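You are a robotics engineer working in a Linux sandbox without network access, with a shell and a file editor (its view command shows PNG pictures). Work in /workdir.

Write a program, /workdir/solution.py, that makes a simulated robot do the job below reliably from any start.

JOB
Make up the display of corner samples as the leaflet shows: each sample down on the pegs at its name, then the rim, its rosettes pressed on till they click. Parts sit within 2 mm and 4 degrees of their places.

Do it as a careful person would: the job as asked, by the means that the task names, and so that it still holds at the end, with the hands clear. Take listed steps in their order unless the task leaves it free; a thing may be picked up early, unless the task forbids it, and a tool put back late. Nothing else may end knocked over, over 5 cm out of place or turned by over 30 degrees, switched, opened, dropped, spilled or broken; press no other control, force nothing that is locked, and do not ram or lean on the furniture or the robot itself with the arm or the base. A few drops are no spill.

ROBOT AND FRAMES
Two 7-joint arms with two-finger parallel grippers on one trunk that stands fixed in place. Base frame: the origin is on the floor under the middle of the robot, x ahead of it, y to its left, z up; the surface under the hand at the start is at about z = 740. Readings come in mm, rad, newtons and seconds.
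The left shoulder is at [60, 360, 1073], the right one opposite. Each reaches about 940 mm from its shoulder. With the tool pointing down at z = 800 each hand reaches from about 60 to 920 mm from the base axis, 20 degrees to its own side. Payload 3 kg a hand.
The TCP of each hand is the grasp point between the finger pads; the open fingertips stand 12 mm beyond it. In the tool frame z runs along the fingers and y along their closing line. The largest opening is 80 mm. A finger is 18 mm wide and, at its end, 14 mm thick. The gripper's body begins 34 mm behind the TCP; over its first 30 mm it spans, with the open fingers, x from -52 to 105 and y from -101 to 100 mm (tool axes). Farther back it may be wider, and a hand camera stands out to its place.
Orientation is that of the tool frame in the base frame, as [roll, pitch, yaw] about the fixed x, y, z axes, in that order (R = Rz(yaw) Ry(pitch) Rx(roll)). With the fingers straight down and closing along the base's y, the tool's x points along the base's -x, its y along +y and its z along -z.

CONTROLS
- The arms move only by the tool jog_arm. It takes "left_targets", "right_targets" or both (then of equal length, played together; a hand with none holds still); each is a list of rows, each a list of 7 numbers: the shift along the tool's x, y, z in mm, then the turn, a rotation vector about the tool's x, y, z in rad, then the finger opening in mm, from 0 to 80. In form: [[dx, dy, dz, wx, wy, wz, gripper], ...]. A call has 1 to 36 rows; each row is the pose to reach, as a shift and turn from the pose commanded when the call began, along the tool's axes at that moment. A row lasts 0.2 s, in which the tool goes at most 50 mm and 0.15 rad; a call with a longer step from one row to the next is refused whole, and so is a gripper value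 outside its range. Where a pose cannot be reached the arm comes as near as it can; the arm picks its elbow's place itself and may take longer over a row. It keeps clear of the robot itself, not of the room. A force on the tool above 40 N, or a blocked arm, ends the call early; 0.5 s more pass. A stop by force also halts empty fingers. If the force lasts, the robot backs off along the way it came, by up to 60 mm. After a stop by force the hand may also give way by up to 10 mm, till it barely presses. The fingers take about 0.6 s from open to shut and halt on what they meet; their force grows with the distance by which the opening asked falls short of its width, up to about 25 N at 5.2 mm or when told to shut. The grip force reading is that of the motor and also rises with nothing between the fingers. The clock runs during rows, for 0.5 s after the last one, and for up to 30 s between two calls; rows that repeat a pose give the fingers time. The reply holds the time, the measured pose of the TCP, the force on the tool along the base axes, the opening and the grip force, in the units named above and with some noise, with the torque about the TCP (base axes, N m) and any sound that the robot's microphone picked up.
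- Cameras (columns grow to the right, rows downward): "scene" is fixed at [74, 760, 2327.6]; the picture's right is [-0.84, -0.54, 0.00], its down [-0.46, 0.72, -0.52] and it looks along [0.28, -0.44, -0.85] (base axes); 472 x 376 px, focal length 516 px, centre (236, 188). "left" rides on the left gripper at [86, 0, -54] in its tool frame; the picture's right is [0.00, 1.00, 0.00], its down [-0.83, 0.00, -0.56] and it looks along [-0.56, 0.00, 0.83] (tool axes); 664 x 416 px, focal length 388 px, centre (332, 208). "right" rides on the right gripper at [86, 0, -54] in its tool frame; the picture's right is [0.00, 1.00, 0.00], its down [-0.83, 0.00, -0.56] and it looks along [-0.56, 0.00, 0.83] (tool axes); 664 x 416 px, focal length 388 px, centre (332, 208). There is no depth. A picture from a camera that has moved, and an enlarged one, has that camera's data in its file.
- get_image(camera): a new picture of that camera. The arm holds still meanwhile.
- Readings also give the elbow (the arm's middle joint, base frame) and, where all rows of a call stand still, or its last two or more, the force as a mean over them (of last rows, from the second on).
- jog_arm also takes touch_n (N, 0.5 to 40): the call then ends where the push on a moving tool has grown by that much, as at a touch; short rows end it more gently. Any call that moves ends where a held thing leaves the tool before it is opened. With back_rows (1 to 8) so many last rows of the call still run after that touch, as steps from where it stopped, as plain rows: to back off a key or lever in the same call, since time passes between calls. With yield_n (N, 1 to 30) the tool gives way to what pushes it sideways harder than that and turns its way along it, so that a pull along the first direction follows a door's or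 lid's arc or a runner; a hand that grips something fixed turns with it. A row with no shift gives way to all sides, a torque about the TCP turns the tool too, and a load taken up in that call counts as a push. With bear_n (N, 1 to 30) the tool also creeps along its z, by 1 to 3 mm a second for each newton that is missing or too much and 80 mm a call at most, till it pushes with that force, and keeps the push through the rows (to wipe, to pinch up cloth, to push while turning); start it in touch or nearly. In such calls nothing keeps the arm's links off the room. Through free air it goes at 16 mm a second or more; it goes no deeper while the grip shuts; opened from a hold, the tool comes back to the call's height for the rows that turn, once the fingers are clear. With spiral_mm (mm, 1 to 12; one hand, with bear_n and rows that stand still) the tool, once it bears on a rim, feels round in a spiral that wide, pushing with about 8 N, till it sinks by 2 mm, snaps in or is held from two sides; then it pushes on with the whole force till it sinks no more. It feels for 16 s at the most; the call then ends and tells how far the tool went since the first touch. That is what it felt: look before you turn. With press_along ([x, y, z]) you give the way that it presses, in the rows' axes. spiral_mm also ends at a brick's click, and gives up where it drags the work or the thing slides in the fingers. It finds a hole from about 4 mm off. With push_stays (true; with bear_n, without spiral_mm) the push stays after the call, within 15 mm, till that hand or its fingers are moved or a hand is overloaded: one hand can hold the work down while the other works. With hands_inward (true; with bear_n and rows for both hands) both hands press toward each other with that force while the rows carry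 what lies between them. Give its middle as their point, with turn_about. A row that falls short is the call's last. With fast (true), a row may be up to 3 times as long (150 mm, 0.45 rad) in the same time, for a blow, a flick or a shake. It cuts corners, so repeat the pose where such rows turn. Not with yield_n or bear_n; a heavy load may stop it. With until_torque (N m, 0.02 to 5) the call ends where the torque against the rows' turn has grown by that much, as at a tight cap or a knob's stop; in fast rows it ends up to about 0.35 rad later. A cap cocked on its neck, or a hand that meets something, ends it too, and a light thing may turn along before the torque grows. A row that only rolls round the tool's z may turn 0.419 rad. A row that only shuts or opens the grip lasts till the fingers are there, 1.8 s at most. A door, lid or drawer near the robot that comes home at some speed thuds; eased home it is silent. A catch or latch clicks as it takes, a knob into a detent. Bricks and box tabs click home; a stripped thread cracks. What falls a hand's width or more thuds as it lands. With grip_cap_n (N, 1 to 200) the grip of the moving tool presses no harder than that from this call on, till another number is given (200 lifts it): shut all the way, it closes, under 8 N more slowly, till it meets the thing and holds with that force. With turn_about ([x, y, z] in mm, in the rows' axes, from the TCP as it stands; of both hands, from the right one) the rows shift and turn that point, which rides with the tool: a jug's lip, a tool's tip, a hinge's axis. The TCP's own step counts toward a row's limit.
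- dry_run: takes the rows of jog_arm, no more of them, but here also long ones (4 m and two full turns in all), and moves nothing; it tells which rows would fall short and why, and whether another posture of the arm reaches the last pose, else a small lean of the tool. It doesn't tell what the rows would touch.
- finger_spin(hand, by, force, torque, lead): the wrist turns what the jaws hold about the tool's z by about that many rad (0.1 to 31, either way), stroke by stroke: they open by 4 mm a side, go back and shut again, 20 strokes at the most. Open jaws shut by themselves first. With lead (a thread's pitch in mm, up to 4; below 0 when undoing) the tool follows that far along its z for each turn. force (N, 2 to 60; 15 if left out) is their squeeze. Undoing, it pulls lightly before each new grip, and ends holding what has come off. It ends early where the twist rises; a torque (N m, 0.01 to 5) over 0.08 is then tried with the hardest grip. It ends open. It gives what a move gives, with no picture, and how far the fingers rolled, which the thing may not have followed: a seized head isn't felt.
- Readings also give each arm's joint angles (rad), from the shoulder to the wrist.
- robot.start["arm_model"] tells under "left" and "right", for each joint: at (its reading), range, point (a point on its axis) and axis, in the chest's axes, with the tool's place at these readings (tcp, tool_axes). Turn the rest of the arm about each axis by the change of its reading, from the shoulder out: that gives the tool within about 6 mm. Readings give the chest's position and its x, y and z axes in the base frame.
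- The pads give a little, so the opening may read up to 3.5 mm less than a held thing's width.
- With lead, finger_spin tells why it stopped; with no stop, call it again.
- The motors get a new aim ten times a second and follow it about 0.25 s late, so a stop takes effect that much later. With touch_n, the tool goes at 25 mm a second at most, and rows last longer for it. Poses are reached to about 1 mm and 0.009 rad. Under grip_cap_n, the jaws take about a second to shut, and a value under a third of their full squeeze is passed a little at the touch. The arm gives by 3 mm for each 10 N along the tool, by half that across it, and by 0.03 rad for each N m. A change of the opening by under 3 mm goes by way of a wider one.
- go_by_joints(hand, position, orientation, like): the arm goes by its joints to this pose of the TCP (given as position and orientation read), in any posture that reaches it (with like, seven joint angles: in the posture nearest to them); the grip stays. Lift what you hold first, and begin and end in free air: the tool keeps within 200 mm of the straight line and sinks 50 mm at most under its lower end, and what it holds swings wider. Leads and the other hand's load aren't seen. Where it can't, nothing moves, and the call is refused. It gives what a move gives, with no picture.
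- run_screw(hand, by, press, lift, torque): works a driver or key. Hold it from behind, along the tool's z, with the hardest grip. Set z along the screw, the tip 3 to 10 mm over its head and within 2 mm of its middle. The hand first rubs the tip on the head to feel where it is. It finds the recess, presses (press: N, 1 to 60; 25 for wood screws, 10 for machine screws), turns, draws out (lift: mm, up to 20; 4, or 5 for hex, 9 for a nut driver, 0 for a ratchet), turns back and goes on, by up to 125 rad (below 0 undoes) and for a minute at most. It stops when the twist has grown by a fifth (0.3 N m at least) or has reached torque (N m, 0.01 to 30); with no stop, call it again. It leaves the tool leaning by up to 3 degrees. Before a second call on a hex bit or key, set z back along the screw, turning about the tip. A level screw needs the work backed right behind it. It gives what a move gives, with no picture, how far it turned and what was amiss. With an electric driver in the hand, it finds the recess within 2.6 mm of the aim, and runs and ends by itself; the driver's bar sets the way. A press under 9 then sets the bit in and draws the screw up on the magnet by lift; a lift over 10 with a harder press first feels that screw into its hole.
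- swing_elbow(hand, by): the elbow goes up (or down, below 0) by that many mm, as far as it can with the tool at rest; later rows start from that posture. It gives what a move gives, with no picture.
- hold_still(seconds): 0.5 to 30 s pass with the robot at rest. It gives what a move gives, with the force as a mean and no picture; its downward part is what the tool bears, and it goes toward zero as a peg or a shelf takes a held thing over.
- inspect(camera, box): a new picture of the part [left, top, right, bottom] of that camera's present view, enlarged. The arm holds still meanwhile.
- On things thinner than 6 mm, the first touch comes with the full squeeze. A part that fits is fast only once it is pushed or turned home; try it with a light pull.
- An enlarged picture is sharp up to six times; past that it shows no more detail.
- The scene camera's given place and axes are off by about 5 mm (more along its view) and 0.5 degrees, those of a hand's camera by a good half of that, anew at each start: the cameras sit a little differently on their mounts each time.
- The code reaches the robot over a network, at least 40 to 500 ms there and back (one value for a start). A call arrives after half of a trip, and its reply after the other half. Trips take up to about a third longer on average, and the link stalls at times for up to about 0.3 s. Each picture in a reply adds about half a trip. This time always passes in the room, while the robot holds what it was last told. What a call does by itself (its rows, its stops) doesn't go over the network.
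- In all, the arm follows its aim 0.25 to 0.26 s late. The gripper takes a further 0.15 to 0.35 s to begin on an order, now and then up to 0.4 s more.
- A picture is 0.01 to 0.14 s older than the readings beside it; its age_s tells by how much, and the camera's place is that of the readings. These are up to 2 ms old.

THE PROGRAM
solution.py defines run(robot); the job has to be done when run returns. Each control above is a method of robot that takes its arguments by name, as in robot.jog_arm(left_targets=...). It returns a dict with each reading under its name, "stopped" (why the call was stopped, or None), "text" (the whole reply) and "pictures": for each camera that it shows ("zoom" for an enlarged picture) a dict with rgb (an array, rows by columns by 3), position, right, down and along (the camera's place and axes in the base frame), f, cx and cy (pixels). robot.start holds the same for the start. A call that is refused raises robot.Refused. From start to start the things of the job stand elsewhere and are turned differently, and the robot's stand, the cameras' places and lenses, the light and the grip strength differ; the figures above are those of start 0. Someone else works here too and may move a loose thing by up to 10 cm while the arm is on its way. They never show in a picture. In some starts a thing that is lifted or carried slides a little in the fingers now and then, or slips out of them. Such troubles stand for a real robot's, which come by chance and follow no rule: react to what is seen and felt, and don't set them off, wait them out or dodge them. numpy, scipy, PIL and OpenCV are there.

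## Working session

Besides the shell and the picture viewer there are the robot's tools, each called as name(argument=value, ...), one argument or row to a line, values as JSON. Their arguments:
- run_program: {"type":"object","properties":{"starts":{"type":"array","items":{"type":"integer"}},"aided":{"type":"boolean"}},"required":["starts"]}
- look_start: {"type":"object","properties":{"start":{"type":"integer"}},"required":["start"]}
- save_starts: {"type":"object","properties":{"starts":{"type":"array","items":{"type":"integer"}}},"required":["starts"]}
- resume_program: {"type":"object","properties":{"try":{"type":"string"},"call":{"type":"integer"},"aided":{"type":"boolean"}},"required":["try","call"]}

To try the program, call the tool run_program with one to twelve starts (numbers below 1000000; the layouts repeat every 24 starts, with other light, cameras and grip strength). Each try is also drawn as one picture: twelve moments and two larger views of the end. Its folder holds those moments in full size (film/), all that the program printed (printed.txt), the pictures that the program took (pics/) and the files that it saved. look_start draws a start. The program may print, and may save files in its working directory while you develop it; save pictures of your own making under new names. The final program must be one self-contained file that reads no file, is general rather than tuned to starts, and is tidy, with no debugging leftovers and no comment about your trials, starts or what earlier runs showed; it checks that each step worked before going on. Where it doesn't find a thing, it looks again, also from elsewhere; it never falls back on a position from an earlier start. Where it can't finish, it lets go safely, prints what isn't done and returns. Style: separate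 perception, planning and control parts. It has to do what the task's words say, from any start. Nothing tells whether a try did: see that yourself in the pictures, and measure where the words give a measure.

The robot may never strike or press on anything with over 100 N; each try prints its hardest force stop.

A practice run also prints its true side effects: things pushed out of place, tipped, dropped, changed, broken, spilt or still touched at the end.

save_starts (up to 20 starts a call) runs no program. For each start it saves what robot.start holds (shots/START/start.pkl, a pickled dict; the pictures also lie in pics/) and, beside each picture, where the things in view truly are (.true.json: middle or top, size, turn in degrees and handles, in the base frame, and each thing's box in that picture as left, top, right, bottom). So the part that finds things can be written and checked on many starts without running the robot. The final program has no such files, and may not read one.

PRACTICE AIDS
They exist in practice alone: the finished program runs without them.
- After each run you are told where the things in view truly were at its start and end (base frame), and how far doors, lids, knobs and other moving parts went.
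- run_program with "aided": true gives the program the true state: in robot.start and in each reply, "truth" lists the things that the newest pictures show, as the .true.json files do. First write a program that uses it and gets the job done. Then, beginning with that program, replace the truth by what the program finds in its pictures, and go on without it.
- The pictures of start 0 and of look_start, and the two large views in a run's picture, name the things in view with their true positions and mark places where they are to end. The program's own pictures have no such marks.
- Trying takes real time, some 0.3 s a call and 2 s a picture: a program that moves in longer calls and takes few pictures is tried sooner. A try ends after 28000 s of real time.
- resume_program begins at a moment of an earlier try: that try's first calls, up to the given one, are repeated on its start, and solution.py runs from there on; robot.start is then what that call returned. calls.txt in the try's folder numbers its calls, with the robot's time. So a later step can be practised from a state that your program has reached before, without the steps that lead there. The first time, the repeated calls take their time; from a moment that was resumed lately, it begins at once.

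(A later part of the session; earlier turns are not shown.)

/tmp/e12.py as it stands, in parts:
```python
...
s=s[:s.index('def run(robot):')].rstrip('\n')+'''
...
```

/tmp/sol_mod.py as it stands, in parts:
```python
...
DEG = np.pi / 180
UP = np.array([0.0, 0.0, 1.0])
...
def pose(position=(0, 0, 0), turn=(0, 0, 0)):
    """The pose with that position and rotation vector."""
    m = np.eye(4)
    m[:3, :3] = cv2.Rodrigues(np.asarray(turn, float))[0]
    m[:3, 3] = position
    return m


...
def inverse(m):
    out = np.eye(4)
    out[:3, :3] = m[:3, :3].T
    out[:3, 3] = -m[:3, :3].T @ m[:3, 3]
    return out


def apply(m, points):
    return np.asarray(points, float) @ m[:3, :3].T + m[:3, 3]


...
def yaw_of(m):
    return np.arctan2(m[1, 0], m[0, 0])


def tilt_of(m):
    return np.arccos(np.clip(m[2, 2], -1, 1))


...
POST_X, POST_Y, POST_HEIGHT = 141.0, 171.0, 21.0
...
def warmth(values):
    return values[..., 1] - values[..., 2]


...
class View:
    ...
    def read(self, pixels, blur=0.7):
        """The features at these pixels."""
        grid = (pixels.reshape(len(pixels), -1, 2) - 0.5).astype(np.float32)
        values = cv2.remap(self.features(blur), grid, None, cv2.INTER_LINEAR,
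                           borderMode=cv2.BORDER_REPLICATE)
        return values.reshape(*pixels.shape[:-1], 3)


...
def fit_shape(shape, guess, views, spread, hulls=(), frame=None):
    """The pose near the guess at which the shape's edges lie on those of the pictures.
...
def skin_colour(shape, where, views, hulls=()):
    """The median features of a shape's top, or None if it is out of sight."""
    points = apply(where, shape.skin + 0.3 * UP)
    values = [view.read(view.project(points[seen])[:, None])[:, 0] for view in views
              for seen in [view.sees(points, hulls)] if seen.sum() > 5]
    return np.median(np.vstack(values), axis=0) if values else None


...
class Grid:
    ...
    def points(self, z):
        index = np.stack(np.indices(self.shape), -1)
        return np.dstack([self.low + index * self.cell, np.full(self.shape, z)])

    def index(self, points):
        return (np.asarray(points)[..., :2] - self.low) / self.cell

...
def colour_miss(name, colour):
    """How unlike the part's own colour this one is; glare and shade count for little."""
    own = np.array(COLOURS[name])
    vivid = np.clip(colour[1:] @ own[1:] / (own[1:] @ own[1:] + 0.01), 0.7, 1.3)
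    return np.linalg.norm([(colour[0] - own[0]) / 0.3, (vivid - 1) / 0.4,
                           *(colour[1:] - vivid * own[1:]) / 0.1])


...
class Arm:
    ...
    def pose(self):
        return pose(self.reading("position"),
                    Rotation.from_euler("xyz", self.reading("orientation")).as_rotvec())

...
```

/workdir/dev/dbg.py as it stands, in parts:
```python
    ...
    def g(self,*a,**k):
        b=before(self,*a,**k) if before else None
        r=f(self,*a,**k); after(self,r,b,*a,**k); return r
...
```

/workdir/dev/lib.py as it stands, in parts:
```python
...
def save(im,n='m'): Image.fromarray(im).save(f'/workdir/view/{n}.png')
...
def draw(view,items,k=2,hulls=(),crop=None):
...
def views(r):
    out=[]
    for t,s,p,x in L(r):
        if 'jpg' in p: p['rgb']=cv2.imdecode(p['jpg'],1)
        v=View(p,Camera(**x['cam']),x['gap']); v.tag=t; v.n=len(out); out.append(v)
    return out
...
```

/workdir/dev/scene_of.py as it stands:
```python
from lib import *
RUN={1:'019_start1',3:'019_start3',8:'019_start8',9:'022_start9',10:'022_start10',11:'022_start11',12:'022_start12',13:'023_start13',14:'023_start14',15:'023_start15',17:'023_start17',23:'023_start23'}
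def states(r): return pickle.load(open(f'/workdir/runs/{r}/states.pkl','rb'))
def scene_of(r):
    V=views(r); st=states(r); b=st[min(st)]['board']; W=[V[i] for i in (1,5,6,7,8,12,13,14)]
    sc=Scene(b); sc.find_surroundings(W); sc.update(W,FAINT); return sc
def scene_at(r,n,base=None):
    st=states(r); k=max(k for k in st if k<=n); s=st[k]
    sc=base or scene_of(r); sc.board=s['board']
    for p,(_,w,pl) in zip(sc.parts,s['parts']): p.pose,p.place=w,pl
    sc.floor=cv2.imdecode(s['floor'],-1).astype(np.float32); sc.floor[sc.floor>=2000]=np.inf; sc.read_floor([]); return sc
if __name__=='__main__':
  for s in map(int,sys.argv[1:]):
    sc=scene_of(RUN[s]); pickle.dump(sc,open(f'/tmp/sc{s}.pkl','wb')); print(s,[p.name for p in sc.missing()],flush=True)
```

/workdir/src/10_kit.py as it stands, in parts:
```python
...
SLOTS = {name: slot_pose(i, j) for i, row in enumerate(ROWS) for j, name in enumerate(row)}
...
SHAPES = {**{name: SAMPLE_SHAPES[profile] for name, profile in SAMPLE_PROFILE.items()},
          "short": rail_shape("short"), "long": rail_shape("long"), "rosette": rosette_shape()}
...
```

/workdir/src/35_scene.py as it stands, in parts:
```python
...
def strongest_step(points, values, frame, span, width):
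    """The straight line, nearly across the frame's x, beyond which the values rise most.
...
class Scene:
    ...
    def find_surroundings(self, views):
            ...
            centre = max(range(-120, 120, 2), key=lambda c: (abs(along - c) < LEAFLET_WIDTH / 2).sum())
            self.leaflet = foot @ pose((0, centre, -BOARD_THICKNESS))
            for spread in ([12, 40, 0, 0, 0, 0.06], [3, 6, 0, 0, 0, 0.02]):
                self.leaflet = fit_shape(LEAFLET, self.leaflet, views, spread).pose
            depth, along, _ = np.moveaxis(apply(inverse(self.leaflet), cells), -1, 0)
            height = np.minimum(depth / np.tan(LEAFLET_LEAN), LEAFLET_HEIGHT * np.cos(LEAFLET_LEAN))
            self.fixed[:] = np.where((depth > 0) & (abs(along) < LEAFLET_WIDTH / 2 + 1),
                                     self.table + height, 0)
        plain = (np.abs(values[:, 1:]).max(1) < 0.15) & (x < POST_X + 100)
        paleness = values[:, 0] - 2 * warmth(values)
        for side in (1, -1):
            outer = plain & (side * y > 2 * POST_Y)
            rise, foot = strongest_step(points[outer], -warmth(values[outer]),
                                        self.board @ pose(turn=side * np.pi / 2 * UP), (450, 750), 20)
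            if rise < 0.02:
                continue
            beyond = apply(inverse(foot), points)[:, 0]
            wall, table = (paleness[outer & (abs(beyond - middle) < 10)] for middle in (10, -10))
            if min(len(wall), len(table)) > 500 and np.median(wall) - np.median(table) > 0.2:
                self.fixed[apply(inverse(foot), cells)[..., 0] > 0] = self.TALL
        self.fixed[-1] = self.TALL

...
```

```bash
cd /workdir; python3 - <<'E'
p='src/35_scene.py'; s=open(p).read()
old=s[s.index("        plain = (np.abs(values[:, 1:]).max(1) < 0.15)"):s.index("        self.fixed[-1] = self.TALL")]
new='''        plain, paleness = np.abs(values[:, 1:]).max(1) < 0.15, values[:, 0] - 2 * warmth(values)
        for side in (1, -1):
            outer = (x < POST_X + 100) & (side * y > 2 * POST_Y)
            rise, foot = strongest_step(points[outer & plain], -warmth(values[outer & plain]),
                                        self.board @ pose(turn=side * np.pi / 2 * UP), (450, 750), 20)
            if rise < 0.02:
                continue
            beyond = apply(inverse(foot), points)[:, 0]
            wall, table = (outer & (abs(beyond - middle) < 10) for middle in (10, -10))
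            if (min((wall & plain).sum(), (table & plain).sum()) > 500 and plain[wall].mean() > 0.7
                    and np.median(paleness[wall]) - np.median(paleness[table & plain]) > 0.2):
                self.fixed[apply(inverse(foot), cells)[..., 0] > 0] = self.TALL
'''
open(p,'w').write(s.replace(old,new))
E
cat dev/t_v.py; dev/py t_v.py 046_start120 48 49 50 51; cat src/30_find.py
```

```text
from lib import *
V=views(sys.argv[1]); ims=[]
for k in sys.argv[2:]:
    v=V[int(k)]; im=cv2.resize(np.clip(v.rgb,0,255).astype(np.uint8),(664,416))[::-1,::-1].copy(); cv2.putText(im,k,(5,20),0,.6,(255,255,0),2); ims.append(im)
while len(ims)%2: ims.append(ims[0]*0)
save(np.vstack([np.hstack(ims[i:i+2]) for i in range(0,len(ims),2)]))
# ======================================================================================
# Perception: finding the loose parts
# ======================================================================================

CELL = 2.0
ALONG_X, ALONG_Y, HOLE, WOOD = range(4)
# Outlines seen from above, as strokes (what is seen, from, to, offset, weight) about the origin.
OUTLINES = {
    "sample": [stroke for d in (ALONG_X, ALONG_Y) for stroke in (
        (d, 4, 82, 0, 1), (d, 22, 82, 18, 1), (d, 2, 16, 85, 0.7))],
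    **{kind: [(WOOD, 8 - n / 2, n / 2 - 8, 0, 1)] + [stroke for s in (1, -1) for stroke in (
        (ALONG_X, 8 - n / 2, n / 2 - 8, s * 11, 1), (ALONG_Y, -8, 8, s * n / 2, 0.3),
        (HOLE, s * (n / 2 - 11), s * (n / 2 - 11), 0, 0.8))] for kind, n in RAIL_LENGTH.items()},
}
UNSEEN = 0.35
LEAN_DOUBT, TUMBLE_DOUBT = 0.1, 0.17      # what a leaning fit gains from its freedom alone
LEAST_QUALITY, MOST_MISS = 0.42, 5.0      # of its edges and its colour, for a sighting to count
CLEAR, FAINT = -5.5, -4.0                 # misfits; grain and shade can give a faint sighting
NAME_DOUBT = 1.5      # how much worse than the best name a thing's own may suit it
# How far a part may have moved between the pads, in the gripped spot's frame: as a rule, and at worst.
PLAY_IN_HAND = {"sample": ([2, 1, 2, 0.005, 0.05, 0.02], [10, 1, 7, 0.1, 0.35, 0.04]),
                "short": ([0, 1, 3, 0.005, 0.04, 0.01], [0, 2, 6, 0.3, 0.2, 0.02]),
                "long": ([0, 1, 3, 0.005, 0.04, 0.01], [0, 2, 6, 0.3, 0.2, 0.02]),
                "rosette": ([2, 1, 0, 0, 0, 0], [5, 1, 4, 0, 0.3, 0])}


def soften(values, half):
    return values ** 2 / (values ** 2 + half ** 2)


def spot_map(channel, inner, outer):
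    """By how much the disc round each cell exceeds nearly all of a ring round it."""
    disc = cv2.GaussianBlur(channel, (0, 0), inner / CELL)
    smooth = cv2.GaussianBlur(channel, (0, 0), 0.6)
    ring = [np.roll(smooth, np.rint(p[:2]).astype(int), (0, 1)) for p in circle(0, 0, 0, outer / CELL, 12)]
    return np.maximum(disc - np.sort(ring, axis=0)[-2], 0)


def edge_maps(values):
    """How plainly each cell lies on or beside an edge along x, and one along y."""
    slopes = [cv2.Sobel(values, -1, 1 - axis, axis, ksize=1) for axis in (0, 1)]
    maps = []
    for axis in (0, 1):
        across, along = (np.sqrt(cv2.transform(cv2.blur(slope, (1, 5) if axis == 0 else (5, 1)) ** 2,
                                               np.ones((1, 3))))
                         for slope in (slopes[axis], slopes[1 - axis]))
        strength = soften(np.maximum(across - 2 * along, 0), 0.1)
        maps.append(cv2.dilate(strength, np.ones((1, 3) if axis == 0 else (3, 1))))
    return maps


def outline_score(sums, strokes, quarter, pad):
    """The mean over the strokes, turned by so many quarter turns, for the origin at each cell."""
    rows, columns = np.array(sums[0][0].shape) - 2 * pad
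    turn = np.linalg.matrix_power([[0, -1], [1, 0]], quarter)
    score = 0
    for kind, start, end, offset, weight in strokes:
        ends = np.array([(start, offset), (end, offset)])[:, ::-1 if kind == ALONG_Y else 1] @ turn.T
        low, high = np.sort(np.rint(ends / CELL).astype(int), axis=0) + pad
        axis = (quarter + (kind == ALONG_Y)) % 2
        table = sums[axis if kind < HOLE else kind][axis]
        low[axis] -= 1
        total = [table[i:i + rows, j:j + columns] for i, j in (low, high)]
        score = score + (total[1] - total[0]) * (weight / (high[axis] - low[axis]))
    return score / sum(stroke[4] for stroke in strokes)


def peaks(score, least, apart):
    tops = (score > least) & (score >= cv2.dilate(score, np.ones((apart, apart))))
    return np.argwhere(tops)


def outline_hints(view, kinds, z):
    """Places on the level z where the view shows such outlines: (score, kind, pose)."""
    if not kinds:
        return []
    grid = grid_under(view, z, CELL)
    values, valid = top_view(view, grid, z)
    holes = cv2.dilate(soften(spot_map(-values[..., 0], 1.2, 7), 0.15), np.ones((5, 5)))
    marks = np.array([holes, np.clip(4 * warmth(values) - 1, 0, 1), valid], np.float32)
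    size, pad = int(np.hypot(*grid.shape)), int(RAIL_LENGTH["long"] / 2 / CELL) + 3
    hints = []
    for angle in np.arange(0, 90, 2 if set(kinds) & set(RAIL_LENGTH) else 5) * DEG:
        turn = pose(turn=angle * UP)[:2, :2]
        origin = np.array(grid.shape) / 2 - turn @ [size / 2, size / 2]
        warp = np.c_[turn[::-1, ::-1], origin[::-1]]
        turned, holes, wood, known = (
            cv2.warpAffine(image, warp, (size, size), flags=cv2.WARP_INVERSE_MAP | cv2.INTER_LINEAR)
            for image in (values, *marks))
        known = cv2.erode(known, np.ones((5, 5))) > 0.99
        maps = [np.where(known, m, np.float32(UNSEEN)) for m in (*edge_maps(turned), holes, wood)]
        sums = [[np.pad(m, pad, constant_values=UNSEEN).cumsum(axis) for axis in (0, 1)] for m in maps]
        for kind in kinds:
            for quarter in range(4 if kind == "sample" else 2):
                score = outline_score(sums, OUTLINES[kind], quarter, pad).astype(np.float32)
                for cell in peaks(score, 0.6, 7):
                    x, y = grid.low + (turn @ cell + origin) * CELL
                    hints.append((score[tuple(cell)], kind,
                                  flat_pose(x, y, z, angle + quarter * np.pi / 2)))
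    return hints


def rosette_hints(view, z):
    """Places on the level z where the view shows a small patch as yellow as brass."""
    grid = grid_under(view, z, CELL)
    values, valid = top_view(view, grid, z)
    yellow = np.where(valid, -values[..., 2], np.median(-values[..., 2][valid]))
    score = soften(spot_map(yellow, 5, 17), 0.12) * valid
    return [(score[tuple(cell)], "rosette", flat_pose(*grid.low + cell * CELL, z, 0))
            for cell in peaks(score, 0.35, 7)]


def covered_share(shape, where, other_shape, other_where):
    """How much of one shape lies within the other's outline, seen from above."""
    local = apply(inverse(other_where) @ where, shape.skin)[:, None, :2]
    inside = np.abs(local - other_shape.boxes[:, :2]) < other_shape.boxes[:, 3:5]
    return inside.all(2).any(1).mean()


def best_views(shape, where, views):
    """The few views that show the shape largest and most fully."""
    points = apply(where, shape.skin)
    middle = points.mean(0)
    shares = [view.sees(points).mean() for view in views]
    worth = [share * view.f * (view.eye - middle)[2] / np.sum((view.eye - middle) ** 2)
             for view, share in zip(views, shares)]
    return [views[k] for k in np.argsort(worth)[::-1][:4] if shares[k] > 0.3]


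def tumbled_fit(flat, views, hulls):
    """The best fit of a rosette that leans, lies on its side or lies upside down about that pose."""
    shape, fits = SHAPES["rosette"], []
    middle = apply(flat, shape.middle)
    ray = (middle - views[0].eye) / (middle - views[0].eye)[2]
    for tilt, count, play in ((35, 6, 0.35), (90, 8, 0.3), (180, 1, 0)):
        for way in circle(0, 0, 0, tilt * DEG, count):
            start = pose(turn=way) @ pose(-shape.middle)
            rise = flat[2, 3] - middle[2] - apply(start, shape.points)[:, 2].min()
            start = pose(middle + rise * ray) @ start
            fits.append(fit_shape(shape, start, views, [5, 5, 2, play, play, 0], hulls, start @ pose(shape.middle)))
    return max(fits, key=lambda fit: fit.quality)


def slid_fit(name, fit, views, hulls):
    """The best of this fit and of those farther along the part, where most of its edges fit as well."""
    ways = np.eye(3)[:2 if name in SLOTS else 1]
    fits = [fit_shape(SHAPES[name], fit.pose @ pose(way * far), views, [4, 4, 0, 0, 0, 0.01], hulls)
            for way in ways for far in (-16, -8, 8, 16)]
    best = max(fits, key=lambda fit: fit.quality)
    return best if best.quality > fit.quality + 0.03 else fit


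def leaning_fit(name, flat, views, hulls, turn):
    """The best fit of a sample or a rail that is propped on something about that pose."""
    shape = SHAPES[name]
    lever = np.abs(shape.points - shape.middle).max(0)
    spread = [4, 4, 5, min(6 / lever[1], 0.25), min(8 / lever[0], 0.25), turn]
    starts = [flat]
    if name in RAIL_LENGTH:
        starts += [raised(flat, 4) @ pose(shape.middle, (angle, 0, 0)) @ pose(-shape.middle)
                   for angle in (-0.45, 0.45)]
    return max((fit_shape(shape, start, views, spread, hulls, start @ pose(shape.middle)) for start in starts),
               key=lambda fit: fit.quality)


def resting_fit(name, guesses, views, hulls, slack, lies_evenly):
    """The fit of a part that lies flat as in one of the guesses or, failing that, leans.

    lies_evenly tells of a flat pose whether there is nothing about for the part to lean on.
    """
    shape = SHAPES[name]
    turn = 0 if name == "rosette" else min(slack / np.abs(shape.points - shape.middle)[:, 0].max(), 0.15)
    fits = [fit_shape(shape, guess, views, [slack, slack, 0, 0, 0, turn], hulls) for guess in guesses]
    flat = max(fits, key=lambda fit: fit.quality + 0.08 * lies_evenly(fit.pose))
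    level = [guess for guess in guesses if tilt_of(guess) < 0.01]
    if name == "rosette":
        if flat.quality > 0.65 and tilt_of(flat.pose) < 0.01:
            return flat
        leaning = max((tumbled_fit(guess, views, hulls) for guess in level), key=lambda fit: fit.quality)
        plausible = tilt_of(leaning.pose) > 15 * DEG
    else:
        if flat.quality < 0.75:
            flat = slid_fit(name, flat, views, hulls)
        if flat.quality > (LEAST_QUALITY if lies_evenly(flat.pose) else 0.8):
            return flat
        leaning = leaning_fit(name, flat.pose, views, hulls, turn / 2)
        underside = apply(leaning.pose, shape.skin * [1, 1, 0])[:, 2]
        off_level = np.ptp(underside) > 3 or underside.min() > flat.pose[2, 3] + 4
        plausible = off_level and underside.max() > min(guess[2, 3] for guess in level) + 4.5
    leaning.quality -= (TUMBLE_DOUBT if name == "rosette" else LEAN_DOUBT) * (tilt_of(flat.pose) < 0.01)
    return leaning if plausible and leaning.quality > flat.quality else flat


def held_fit(name, pivot, where, gripped, view):
    """The fit of a part between the pads, where it may have slid down and drooped.

    pivot: a frame between the pads, in the part's; where, gripped: the part in the tool's frame, last and at first.
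    """
    def fit_from(start, spread):
        return fit_shape(SHAPES[name], view.tool @ start, [view], spread, frame=view.tool @ start @ pivot)

    usual, worst = PLAY_IN_HAND[kind_of(name)]
    fit, others = fit_from(where, usual), [fit_from(where, worst)]
    if name != "rosette" and max(fit.quality, others[0].quality) < 0.82:
        heavy_side = np.copysign(1, apply(inverse(pivot), SHAPES[name].middle)[0])
        slips = [pose(-sink * UP, (0, heavy_side * droop * DEG, 0)) for sink in (0, 4, 8) for droop in range(-8, 41, 8)]
        others += [fit_from(gripped @ pivot @ slip @ inverse(pivot), np.multiply(usual, [1.5, 1, 1.5, 6, 2, 1]))
                   for slip in slips]
    best = max(others, key=lambda other: other.quality)
    return best if best.quality > fit.quality + 0.06 else fit


def colour_miss(name, colour):
    """How unlike the part's own colour this one is; glare and shade count for little."""
    own = np.array(COLOURS[name])
    vivid = np.clip(colour[1:] @ own[1:] / (own[1:] @ own[1:] + 0.01), 0.7, 1.3)
    return np.linalg.norm([(colour[0] - own[0]) / 0.3, (vivid - 1) / 0.4,
                           *(colour[1:] - vivid * own[1:]) / 0.1])
```

View /workdir/view/m.png

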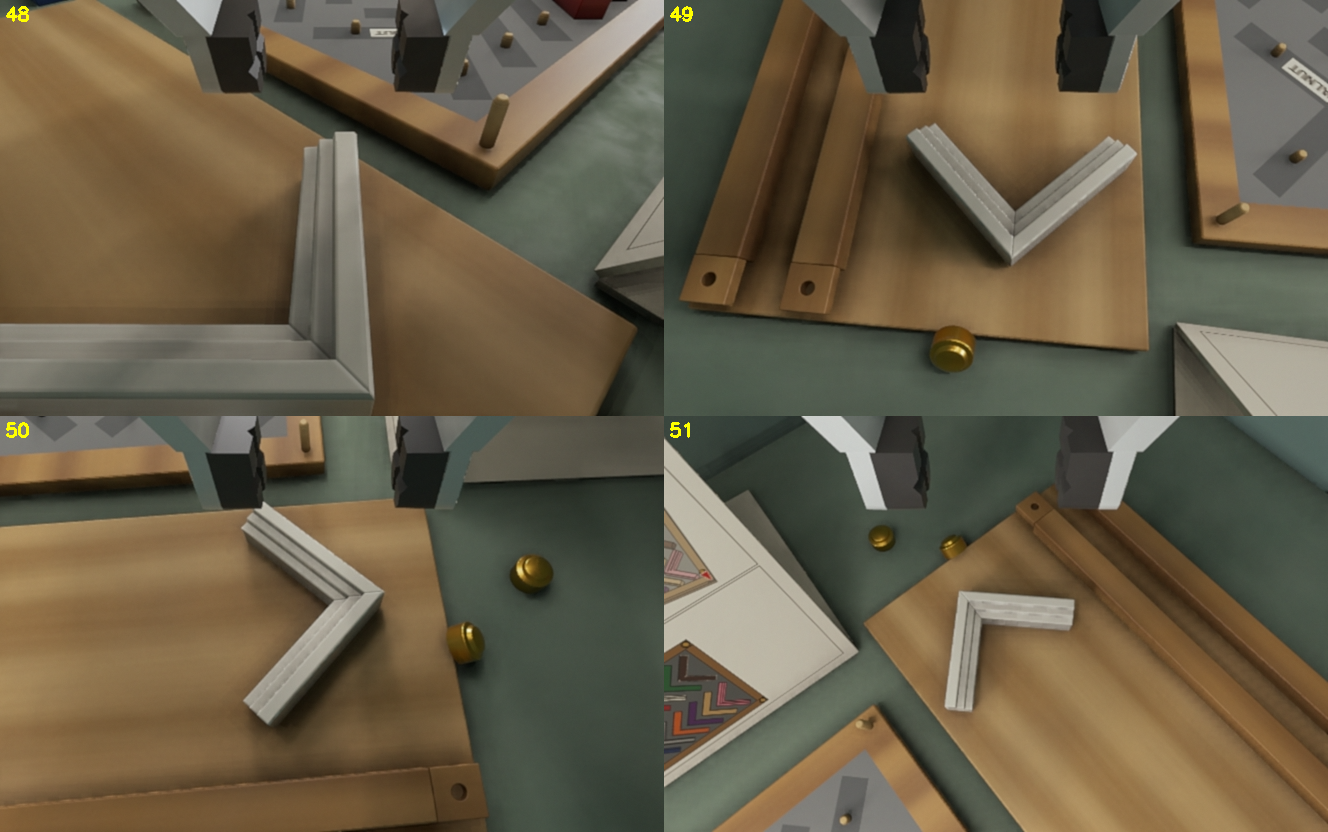

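```bash
cd /workdir; grep -n "PROFILE\|^SLOTS\|^COLOURS" -A0 src/*.py | head; sed -n '/^SLOTS/,/^def /p' src/10_kit.py | head -70; cat > dev/t_w120.py <<'E'
from lib import *
from scene_of import *
r='046_start120'; V=views(r); st=states(r)
k=max(k for k in st if k<=216); 
for kk in sorted(st):
    if 190<=kk<=262:
        print(kk,[(n,None if w is None else (w[:3,3].round(1),round(yaw_of(w)/DEG,1))) for n,w,pl in st[kk]['parts'] if n in('white','silver')])
w=[w for n,w,pl in st[max(k for k in st if k<=200)]['parts'] if n=='white'][0]
for name in SLOTS:
    f=fit_shape(SHAPES[name],w,[V[49],V[50]],[7,7,2,0,0,.1]); print(name,round(f.quality,2),f.pose[:3,3].round(1),round(colour_miss(name,skin_colour(SHAPES[name],f.pose,[V[49],V[50]],[])),1))
f=fit_shape(SHAPES['white'],w,[V[49],V[50]],[7,7,0,0,0,.1])
save(np.hstack([draw(V[i],[(SHAPES['white'],f.pose)],2)[100:700,300:1000] for i in (49,50)]))
E
dev/py t_w120.py
```

```text
src/10_kit.py:12:PROFILES = {
--
src/10_kit.py:19:SAMPLE_PROFILE = {"gold": "cove", "silver": "cove", "white": "step", "blue": "step", "pink": "step",
--
src/10_kit.py:24:COLOURS = {"gold": (-0.25, 0.26, -0.9), "black": (-0.88, 0.05, -0.04), "red": (-0.4, 0.95, -0.08),
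--
src/10_kit.py:34:ROSETTE_PROFILE = [(10.5, 0), (10.5, 9.3), (8, 9.7), (6.9, 12.6), (3.5, 14.1)]   # (radius, height)
--
src/10_kit.py:149:    radius, height = ROSETTE_PROFILE[0][0], ROSETTE_PROFILE[-1][1]
--
SLOTS = {name: slot_pose(i, j) for i, row in enumerate(ROWS) for j, name in enumerate(row)}
POSTS = [(x, y) for x in (POST_X, -POST_X) for y in (POST_Y, -POST_Y)]


def board_shape():
191 [('white', (array([ 830. , -345.4,  750.3]), np.float64(135.1))), ('silver', (array([464.8, 114.6, 739.3]), np.float64(135.0)))]
213 [('white', (array([ 840.7, -356. ,  750.3]), np.float64(135.1))), ('silver', (array([464.8, 114.6, 739.3]), np.float64(135.0)))]
223 [('white', (array([ 840.8, -356. ,  750.3]), np.float64(135.1))), ('silver', (array([464.8, 114.6, 739.3]), np.float64(135.0)))]
233 [('white', (array([ 840.5, -356. ,  750.3]), np.float64(135.1))), ('silver', (array([464.8, 114.6, 739.3]), np.float64(135.0)))]
243 [('white', (array([ 840.6, -355.7,  750.3]), np.float64(135.1))), ('silver', (array([464.8, 114.6, 739.3]), np.float64(135.0)))]
253 [('white', (array([ 840.7, -355.9,  750.3]), np.float64(135.1))), ('silver', (array([464.8, 114.6, 739.3]), np.float64(135.0)))]
gold 0.47 [ 830.1 -345.9  752.2] 6.3
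black 0.59 [ 830.9 -346.   754. ] 3.8
red 0.59 [ 830.1 -346.   752.2] 6.9
white 0.6 [ 830.  -345.7  751.2] 0.8
green 0.59 [ 830.9 -346.   754. ] 4.8
walnut 0.59 [ 830.1 -346.   752.2] 2.9
blue 0.6 [ 830.  -345.7  751.2] 4.9
silver 0.47 [ 830.1 -345.9  752.2] 0.9
orange 0.59 [ 830.9 -346.   754. ] 6.4
plum 0.59 [ 830.1 -346.   752.2] 5.1
pine 0.59 [ 830.9 -346.   754. ] 2.4
pink 0.6 [ 830.  -345.7  751.2] 2.7
```

View /workdir/view/m.png

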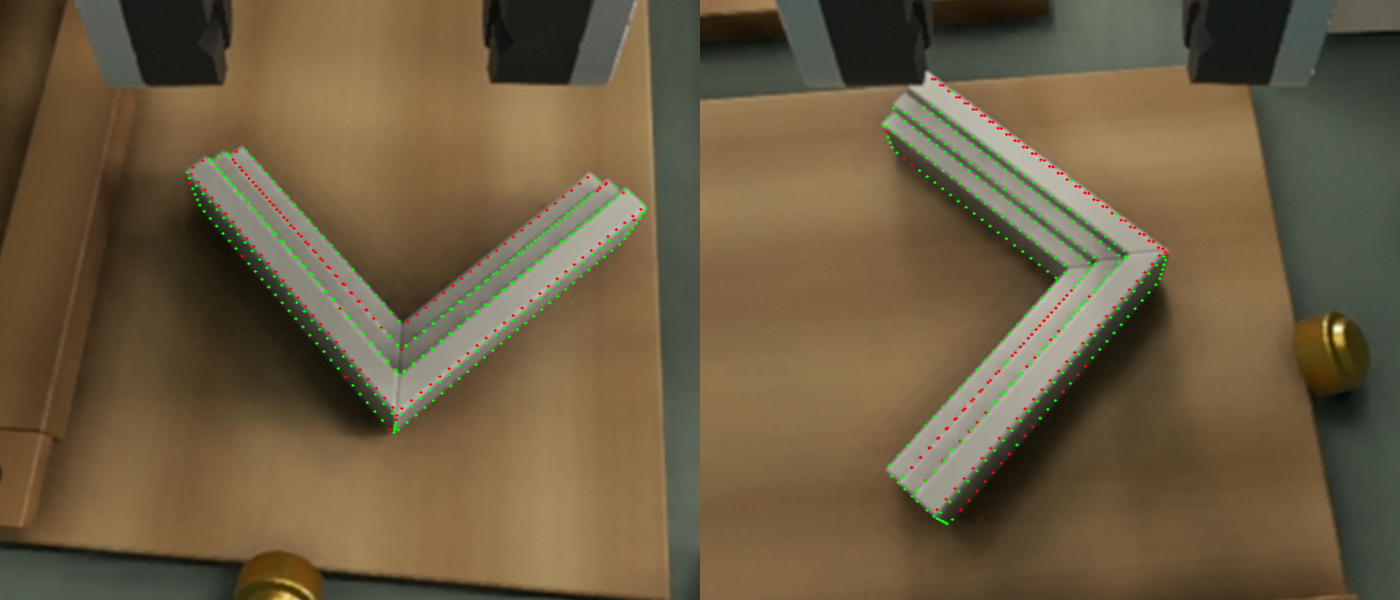

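```bash
cd /workdir; grep -n "inhand" -B8 -A3 dev/dbg.py | head -40; sed -n 10,30p src/10_kit.py; cat > dev/t_w120.py <<'E'
from lib import *
from scene_of import *
r='046_start120'; V=views(r); st=states(r)
w=[w for n,w,pl in st[max(k for k in st if k<=200)]['parts'] if n=='white'][0]
for i in (48,49,50,51,52,73):
    f=fit_shape(SHAPES['white'],w,[V[i]],[3,3,0,0,0,.03]); g=fit_shape(SHAPES['white'],w,[V[i]],[3,3,3,0.03,0.03,.03]); print(i,round(f.quality,2),f.pose[:3,3].round(1),round(g.quality,2),g.pose[:3,3].round(1),round(tilt_of(g.pose)/DEG,1))
f=fit_shape(SHAPES['white'],w,[V[48]],[3,3,0,0,0,.03])
save(draw(V[48],[(SHAPES['white'],f.pose)],2)[200:,:900])
E
dev/py t_w120.py; grep -n "white" runs/046_start120/trace.txt | sed -E 's/ +/ /g' | cut -c1-200 | head -8;  grep -n "refit" runs/046_start120/trace.txt | sed -E 's/.*refit (\w+) .*q([0-9.]+).*/\1 \2/' | tr '\n' ' ' | cut -c1-1500
```

```text
38-wrap(Scene,'refit',lambda s,r,b,p,v,sl:tr('  refit',p.name,r,delta(b,p.pose,p.shape) if r else '',f'q{Q[0]:.2f}','pics',[w.n for w in v]),lambda s,p,v,sl:p.pose)
39-Q=[0]; _rf=resting_fit
40-def resting_fit(*a):
41-    f=_rf(*a); Q[0]=f.quality; return f
42-wrap(Job,'take',lambda s,r,b,arm,m:tr('  took gap',arm.gap,'twist',round(arm.reach.twist(arm.pose)/DEG),'q7',round(-arm.reading('joint angles')[6]/DEG),'elbow',arm.reading('elbow').round()),lambda s,arm,m:tr('MOVE',m.part.name,arm.side,ps(m.part.pose),'spot',m.pick.hold.spot[:2,3],'lean',round(np.linalg.norm(tool_lean(m.pick.tool))/DEG),'open',m.pick.opening,'off',(inverse(m.pick.stance)@m.pick.tool-m.pick.hold.tool)[1:3,3],f'c{m.pick.cost:.1f} spare{arm.reach.spare(m.pick.tool):.0f}','->',m.place,ps(m.target),'t',s.link.readings['time_s']))
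43-_fs=fit_shape; FQ=[]
44-def fit_shape(*a,**k):
45-    f=_fs(*a,**k); FQ.append(round(float(f.quality),2)); del FQ[:-2]; return f
46:wrap(Job,'fit_in_hand',lambda s,r,b,arm,v:tr('  inhand',r,'d',apply(inverse(b@arm.load.hold.spot)@arm.load.where@arm.load.hold.spot,(0,0,10))-(0,0,10),'r',(turn_of(inverse(b@arm.load.hold.spot)@arm.load.where@arm.load.hold.spot)/DEG).round(2).tolist(),FQ,'pic',len(LOG)-1),lambda s,arm,v:arm.load.where)
47-wrap(Job,'lower',lambda s,r,b,arm,m:tr('  lowered',round(r,1),'F',arm.reading('contact_force'),'xy',(arm.pose@arm.load.where-m.target)[:2,3],'al',AL[-1]))
48-wrap(Job,'snap_on',lambda s,r,b,arm,h:tr('  snap',r,(arm.pose-b)[:3,3]+h*UP,'F',arm.reading('contact_force')),lambda s,arm,h:arm.pose)
49-_chk=Scene.check; CH=[None]
LEG, LEG_WIDTH, LEG_BEVEL = 85.0, 18.0, 0.2
# Cross sections of the mouldings as (distance from the outer edge, height).
PROFILES = {
    "flat": [(0, 16.4), (1.1, 17.6), (16.9, 17.6), (18, 16.4)],
    "step": [(0, 19.1), (0.9, 20), (7.2, 20), (8.1, 17.2), (12.6, 17.2), (13.5, 13.9), (18, 13.7)],
    "cove": [(0, 19.2), (1.1, 20.3), (3.8, 20.3), (5.4, 17.6), (9.9, 14.9), (14.3, 13.8),
             (16.1, 15), (18, 13.5)],
    "round": [(0, 13.3), (1.4, 16.6), (4.5, 18.9), (9, 20), (13.5, 18.9), (16.6, 16.6), (18, 13.3)],
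}
SAMPLE_PROFILE = {"gold": "cove", "silver": "cove", "white": "step", "blue": "step", "pink": "step",
                  "red": "round", "walnut": "round", "plum": "round",
                  "black": "flat", "green": "flat", "orange": "flat", "pine": "flat"}

# Their colours against the board's felt: brightness, red against green, blue against green.
COLOURS = {"gold": (-0.25, 0.26, -0.9), "black": (-0.88, 0.05, -0.04), "red": (-0.4, 0.95, -0.08),
           "white": (0.35, 0.02, -0.04), "green": (-0.43, -0.48, -0.4), "walnut": (-0.47, 0.22, -0.13),
           "blue": (-0.35, -0.27, 0.48), "silver": (0.17, -0.01, -0.01), "orange": (-0.25, 0.56, -0.76),
           "plum": (-0.29, 0.41, 0.47), "pine": (0.12, 0.17, -0.36), "pink": (0.25, 0.36, 0.1),
           "short": (-0.2, 0.26, -0.39), "long": (-0.2, 0.26, -0.39), "rosette": (-0.6, 0.18, -0.75)}
KIT = [*ROWS[0], *ROWS[1], *["short"] * 2, *["long"] * 2, *["rosette"] * 4]

48 0.64 [ 830.2 -345.7  750.3] 0.72 [ 831.  -346.7  752.6] 0.7
49 0.58 [ 829.7 -345.5  750.3] 0.62 [ 830.3 -345.7  752.6] 1.1
50 0.59 [ 830.  -345.5  750.3] 0.69 [ 829.8 -347.3  755.5] 1.3
51 0.6 [ 830.  -345.7  750.3] 0.65 [ 829.2 -345.   751.9] 2.1
52 0.58 [ 829.8 -345.3  750.3] 0.63 [ 829.1 -345.4  751.6] 1.4
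73 0.65 [ 830.3 -345.3  750.3] 0.72 [ 831.3 -346.4  752.7] 0.8
61:[209] refit white True [ 10.7 -10.6 -0. ] r[ 0. -0. -0.] q0.49 pics [48]
62:[213] refit white False q0.49 pics [49, 50]
63:[213] RECOVER the white sample is not where it was
64:[217] refit white True [-10.7 10.5 0. ] r[ 0. -0. -0.1] q0.48 pics [52, 51]
69:[219] refit white True [ 10.8 -10.6 -0. ] r[-0. 0. 0.1] q0.49 pics [53]
70:[223] refit white False q0.51 pics [54, 55]
71:[223] RECOVER the white sample is not where it was
72:[227] refit white True [-10.8 10.6 0. ] r[ 0. -0. -0.1] q0.49 pics [57, 56]
silver 0.75 gold 0.81 green 0.82 orange 0.82 blue 0.78 black 0.88 pink 0.72 walnut 0.78 red 0.93 pine 0.73 white 0.49 white 0.49 white 0.48 long 0.63 rosette 0.73 rosette 0.56 white 0.49 white 0.51 white 0.49 long 0.62 rosette 0.76 rosette 0.53 white 0.49 white 0.51 white 0.48 long 0.62 rosette 0.74 rosette 0.57 white 0.49 white 0.50 white 0.47 long 0.64 rosette 0.75 rosette 0.55 white 0.49 white 0.52 white 0.48 long 0.63 rosette 0.77 rosette 0.57 white 0.47 green 0.83 walnut 0.73 blue 0.79 silver 0.73 orange 0.85 plum 0.89 pine 0.61 pink 0.63 short 0.74 short 0.75 short 0.62 short 0.63 short 0.84 short 0.81 long 0.72 long 0.72 long 0.48 long 0.47 rosette 0.73 rosette 0.77 rosette 0.71 rosette 0.73 rosette 0.61 rosette 0.65 rosette 0.70 rosette 0.71 rosette 0.69 rosette 0.72 rosette 0.71 rosette 0.73 
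```

View /workdir/view/m.png

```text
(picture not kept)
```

```bash
cd /workdir; cat src/20_fit.py
```

```text
# ======================================================================================
# Perception: pictures and the fit of a shape's edges to them
# ======================================================================================

# Log colour to (brightness, red against green, blue against green).
OPPONENT = np.array([[1 / 3, 1 / 3, 1 / 3], [1, -1, 0], [0, -1, 1]], np.float32)


def warmth(values):
    return values[..., 1] - values[..., 2]


def stated_camera(picture):
    """The camera's pose as the picture gives it: x right, y down, z along the view."""
    u, _, v = np.linalg.svd(np.stack([picture[k] for k in ("right", "down", "along")], 1))
    m = np.eye(4)
    m[:3, :3], m[:3, 3] = u @ v, picture["position"]
    return m


@dataclass
class Camera:
    """What is known of one hand's camera."""
    mount: np.ndarray                                                # stated pose on the tool
    shift: np.ndarray = field(default_factory=lambda: np.zeros(3))   # error of its stated place
    error: np.ndarray = field(default_factory=lambda: np.eye(4))     # true pose in the stated one
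    white: np.ndarray = field(default_factory=lambda: np.full(3, 120.0))   # how it shows the felt


class View:
    """One picture from a hand's camera."""

    def __init__(self, picture, camera, gap):
        self.rgb = np.asarray(picture["rgb"], np.float32)
        self.camera, self.gap = camera, gap
        self.stated = stated_camera(picture)
        self.f = picture["f"]
        self.centre = np.array([picture["cx"], picture["cy"]], float)
        self.size = np.array(self.rgb.shape[1::-1], float)
        self.blurred = {}
        self.update()

    def update(self):
        """Takes over the camera's present calibration."""
        stated = pose(-self.camera.shift) @ self.stated
        self.pose = stated @ self.camera.error
        self.tool = stated @ inverse(self.camera.mount)
        self.eye = self.pose[:3, 3]
        self.fingers = [moved_planes(self.tool, hull_planes(box_corners(b, 1)))
                        for b in finger_boxes(self.gap)]

    def project(self, points):
        local = (points - self.eye) @ self.pose[:3, :3]
        return self.centre + self.f * local[..., :2] / np.maximum(local[..., 2:], 1.0)

    def in_frame(self, pixels, margin=2):
        return ((pixels > margin) & (pixels < self.size - margin)).all(-1)

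    def rays(self, pixels):
        local = np.concatenate([(pixels - self.centre) / self.f, np.ones_like(pixels[..., :1])], -1)
        return local @ self.pose[:3, :3].T

    def on_level(self, pixels, z):
        rays = self.rays(np.asarray(pixels, float))
        return self.eye + rays * ((z - self.eye[2]) / np.minimum(rays[..., 2:], -1e-3))

    def hidden(self, points, hulls=()):
        """Which points lie behind the fingers or these hulls."""
        hidden = np.zeros(len(points), bool)
        for planes in [*self.fingers, *hulls]:
            near = points @ planes[:, :3].T + planes[:, 3] + 0.15
            far = planes[:, :3] @ self.eye + planes[:, 3] + 0.15
            with np.errstate(divide="ignore", invalid="ignore"):
                cut = near / (near - far)
            enter = np.where(near > 0, np.where(far > 0, np.inf, cut), 0).max(1)
            leave = np.where((near <= 0) & (far > 0), cut, 1).min(1)
            hidden |= enter < leave
        return hidden

    def sees(self, points, hulls=()):
        seen = self.in_frame(self.project(points))
        seen[seen] = ~self.hidden(points[seen], hulls)
        return seen

    def features(self, blur):
        """Brightness and two colour differences on a log scale, zero on the board's felt."""
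        key = (round(blur, 1), tuple(self.camera.white))
        if key not in self.blurred:
            rgb = cv2.GaussianBlur(self.rgb, (0, 0), key[0]) * (120 / self.camera.white).astype("f")
            self.blurred[key] = np.log((rgb + 12) / 132) @ OPPONENT.T
        return self.blurred[key]

    def read(self, pixels, blur=0.7):
        """The features at these pixels."""
        grid = (pixels.reshape(len(pixels), -1, 2) - 0.5).astype(np.float32)
        values = cv2.remap(self.features(blur), grid, None, cv2.INTER_LINEAR,
                           borderMode=cv2.BORDER_REPLICATE)
        return values.reshape(*pixels.shape[:-1], 3)


def world_hulls(shape, where):
    return [moved_planes(where, planes) for planes in shape.hulls]


class EdgeScan:
    """A shape's visible edges in one view, and the picture's edges found across each of them."""

    STEPS = 20

    def __init__(self, view, shape, where, hulls, reach):
        """reach: how far to search to either side, in mm at the shape."""
        points = apply(where, shape.points)
        normals = shape.normals @ where[:3, :3].T
        facing = np.einsum("nij,nj->ni", normals, unit(view.eye - points))
        outline = facing.prod(1) < 0
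        keep = outline | (shape.sharp & (facing > 0).all(1))
        lifted = points + 0.1 * normals.sum(1)
        keep[keep] = view.sees(lifted[keep], [*hulls, *world_hulls(shape, where)])
        self.view, self.count = view, keep.sum()
        self.local, self.points, self.outline = shape.points[keep], points[keep], outline[keep]
        if not self.count:
            return
        self.pixels = view.project(self.points)
        along = view.project(self.points + 0.5 * shape.tangents[keep] @ where[:3, :3].T) - self.pixels
        self.scale = view.f / ((self.points - view.eye) @ view.pose[:3, 2])
        foreshortening = np.minimum(2 * np.linalg.norm(along, axis=1) / self.scale, 1)
        self.weight = shape.weights[keep] * foreshortening * np.where(self.outline, 1, 0.5)
        along = unit(along)
        self.across = along[:, ::-1] * [-1, 1]
        self.step = max(0.5, reach * np.median(self.scale) / self.STEPS)
        self.offsets = np.arange(-self.STEPS, self.STEPS + 1) * self.step
        spread = np.clip(0.3 * shape.lengths[keep] * foreshortening * self.scale, 0.3, 5)
        self.find_peaks(along * spread[:, None])

    def find_peaks(self, aside):
        span = np.arange(-self.STEPS - 3, self.STEPS + 4) * self.step
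        line = self.pixels[:, None] + self.across[:, None] * span[None, :, None]
        blur = max(0.7, round(self.step * 1.6) / 2)
        values = sum(self.view.read(line + k * aside[:, None], blur) for k in (-1, 0, 1)) / 3
        change = np.linalg.norm((values[:, 4:] - values[:, :-4]) * [1, 1.3, 1.3], axis=2)
        before, middle, after = change[:, :-2], change[:, 1:-1], change[:, 2:]
        peak = (middle > before) & (middle >= after) & self.view.in_frame(line[:, 3:-3], 1)
        bend = np.minimum(before - 2 * middle + after, -1e-6)
        self.places = self.offsets + self.step * np.clip(0.5 * (before - after) / bend, -0.5, 0.5)
        self.strength = peak * middle ** 2 / (middle ** 2 + 0.07 ** 2)
        self.contrast = middle

    def shift_rate(self):
        """Pixels across each edge for each mm that its point moves along the base's axes."""
        axes = self.view.pose[:3, :3]
        slope = ((self.pixels - self.view.centre) / self.view.f * self.across).sum(1)
        return self.scale[:, None] * (self.across @ axes[:, :2].T - slope[:, None] * axes[:, 2])

    def jacobian(self, frame):
        """The same for a shift and a turn in that frame."""
        rate = self.shift_rate() @ frame[:3, :3]
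        return np.c_[rate, np.cross(apply(inverse(frame), self.points), rate)]

    def match(self, shifts, width):
        """For each edge, moved by shifts, the best peak near it: its place and its worth."""
        worth = self.strength * np.exp(-0.5 * ((self.places - shifts[:, None]) / width) ** 2)
        best = (worth * self.contrast ** 0.3).argmax(1)
        rows = np.arange(self.count)
        return self.places[rows, best], worth[rows, best]

    def worth_table(self, width):
        kernel = np.exp(-0.5 * ((self.offsets[:, None] - self.offsets) / width) ** 2).astype("f")
        return (self.strength[:, :, None].astype("f") * kernel).max(1)


@dataclass
class Fit:
    pose: np.ndarray
    quality: float = 0.0      # share of the visible edges that the pictures confirm
    seen: float = 0.0         # length of the visible edges


def scan_views(shape, where, views, hulls, reach):
    scans = [EdgeScan(view, shape, where, hulls, reach) for view in views]
    return [scan for scan in scans if scan.count >= 4]


def search_step(scans, frame, spread, rng):
    """The best of many trial moves, drawn ever closer round the best so far."""
    tables = [(s.jacobian(frame) / s.step, s.worth_table(1.6 * s.step), s.weight) for s in scans]
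    best, width = np.zeros((1, 6)), spread
    for count in (1500, 500, 300):
        trials = best[rng.integers(len(best), size=count)] + rng.uniform(-1, 1, (count, 6)) * width
        trials = np.vstack([best, trials])
        score = 0
        for rate, table, weight in tables:
            index = np.rint(trials @ rate.T + EdgeScan.STEPS).astype(int)
            inside = (index >= 0) & (index < table.shape[1])
            score = score + (table[np.arange(len(table)), index * inside] * inside) @ weight
        score = score * (1 - 0.01 * ((trials / spread) ** 2).sum(1))
        best, width = trials[np.argsort(-score)[:8]], width / 3
    return best[0]


def solve_step(scans, frame, drift, prior, width):
    """Reweighted least squares on the nearest peaks. width: their tolerance in mm."""
    rates = [s.jacobian(frame) for s in scans]
    move = np.zeros(6)
    for _ in range(6):
        normal, right = np.diag(prior ** -2.0), -drift * prior ** -2.0
        for scan, rate in zip(scans, rates):
            tolerance = max(0.8, width * np.median(scan.scale))
            places, worth = scan.match(rate @ move, tolerance)
            weight = worth * scan.weight / 10 / (0.3 ** 2 + (0.15 * scan.scale) ** 2)
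            normal += rate.T @ (rate * weight[:, None])
            right += rate.T @ (places * weight)
        move = np.linalg.solve(normal, right)
    return move


def edge_quality(scans):
    """The share of the edges that the pictures confirm, and their length."""
    total = sum(s.weight.sum() for s in scans)
    confirmed = sum(s.match(np.zeros(s.count), max(0.8, 0.4 * np.median(s.scale)))[1] @ s.weight
                    for s in scans)
    return confirmed / max(total, 1e-6), total


def fit_shape(shape, guess, views, spread, hulls=(), frame=None):
    """The pose near the guess at which the shape's edges lie on those of the pictures.

    spread: how far off the guess may be, as three shifts and three turns in frame
    (by default the base's axes at the shape's middle).
    """
    spread = np.maximum(np.asarray(spread, float), 1e-4)
    if frame is None:
        frame = pose(apply(guess, shape.middle))
    lever = np.abs(apply(inverse(frame) @ guess, shape.points)).max(0)
    sweep = spread[3:] * np.hypot(lever[[1, 0, 0]], lever[[2, 2, 1]])
    reach = max(spread[:3].max(), sweep.max())
    rng = np.random.default_rng(0)
    drift, where = np.zeros(6), guess
    stages = [(1.0, None)] * int(reach > 1) + [(2.5 / reach, None)] * int(reach > 6)
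    for share, width in stages + [(0, 0.7), (0, 0.4), (0, 0.3)]:
        scans = scan_views(shape, where, views, hulls, max(2.0, 1.5 * reach * share))
        if not scans:
            return Fit(guess)
        if width is None:
            drift = drift + search_step(scans, frame, spread * share, rng)
        else:
            drift = drift + solve_step(scans, frame, drift, spread / 2, width)
        where = frame @ pose(drift[:3], drift[3:]) @ inverse(frame) @ guess
    return Fit(where, *edge_quality(scan_views(shape, where, views, hulls, 2.0)))


def skin_colour(shape, where, views, hulls=()):
    """The median features of a shape's top, or None if it is out of sight."""
    points = apply(where, shape.skin + 0.3 * UP)
    values = [view.read(view.project(points[seen])[:, None])[:, 0] for view in views
              for seen in [view.sees(points, hulls)] if seen.sum() > 5]
    return np.median(np.vstack(values), axis=0) if values else None
```

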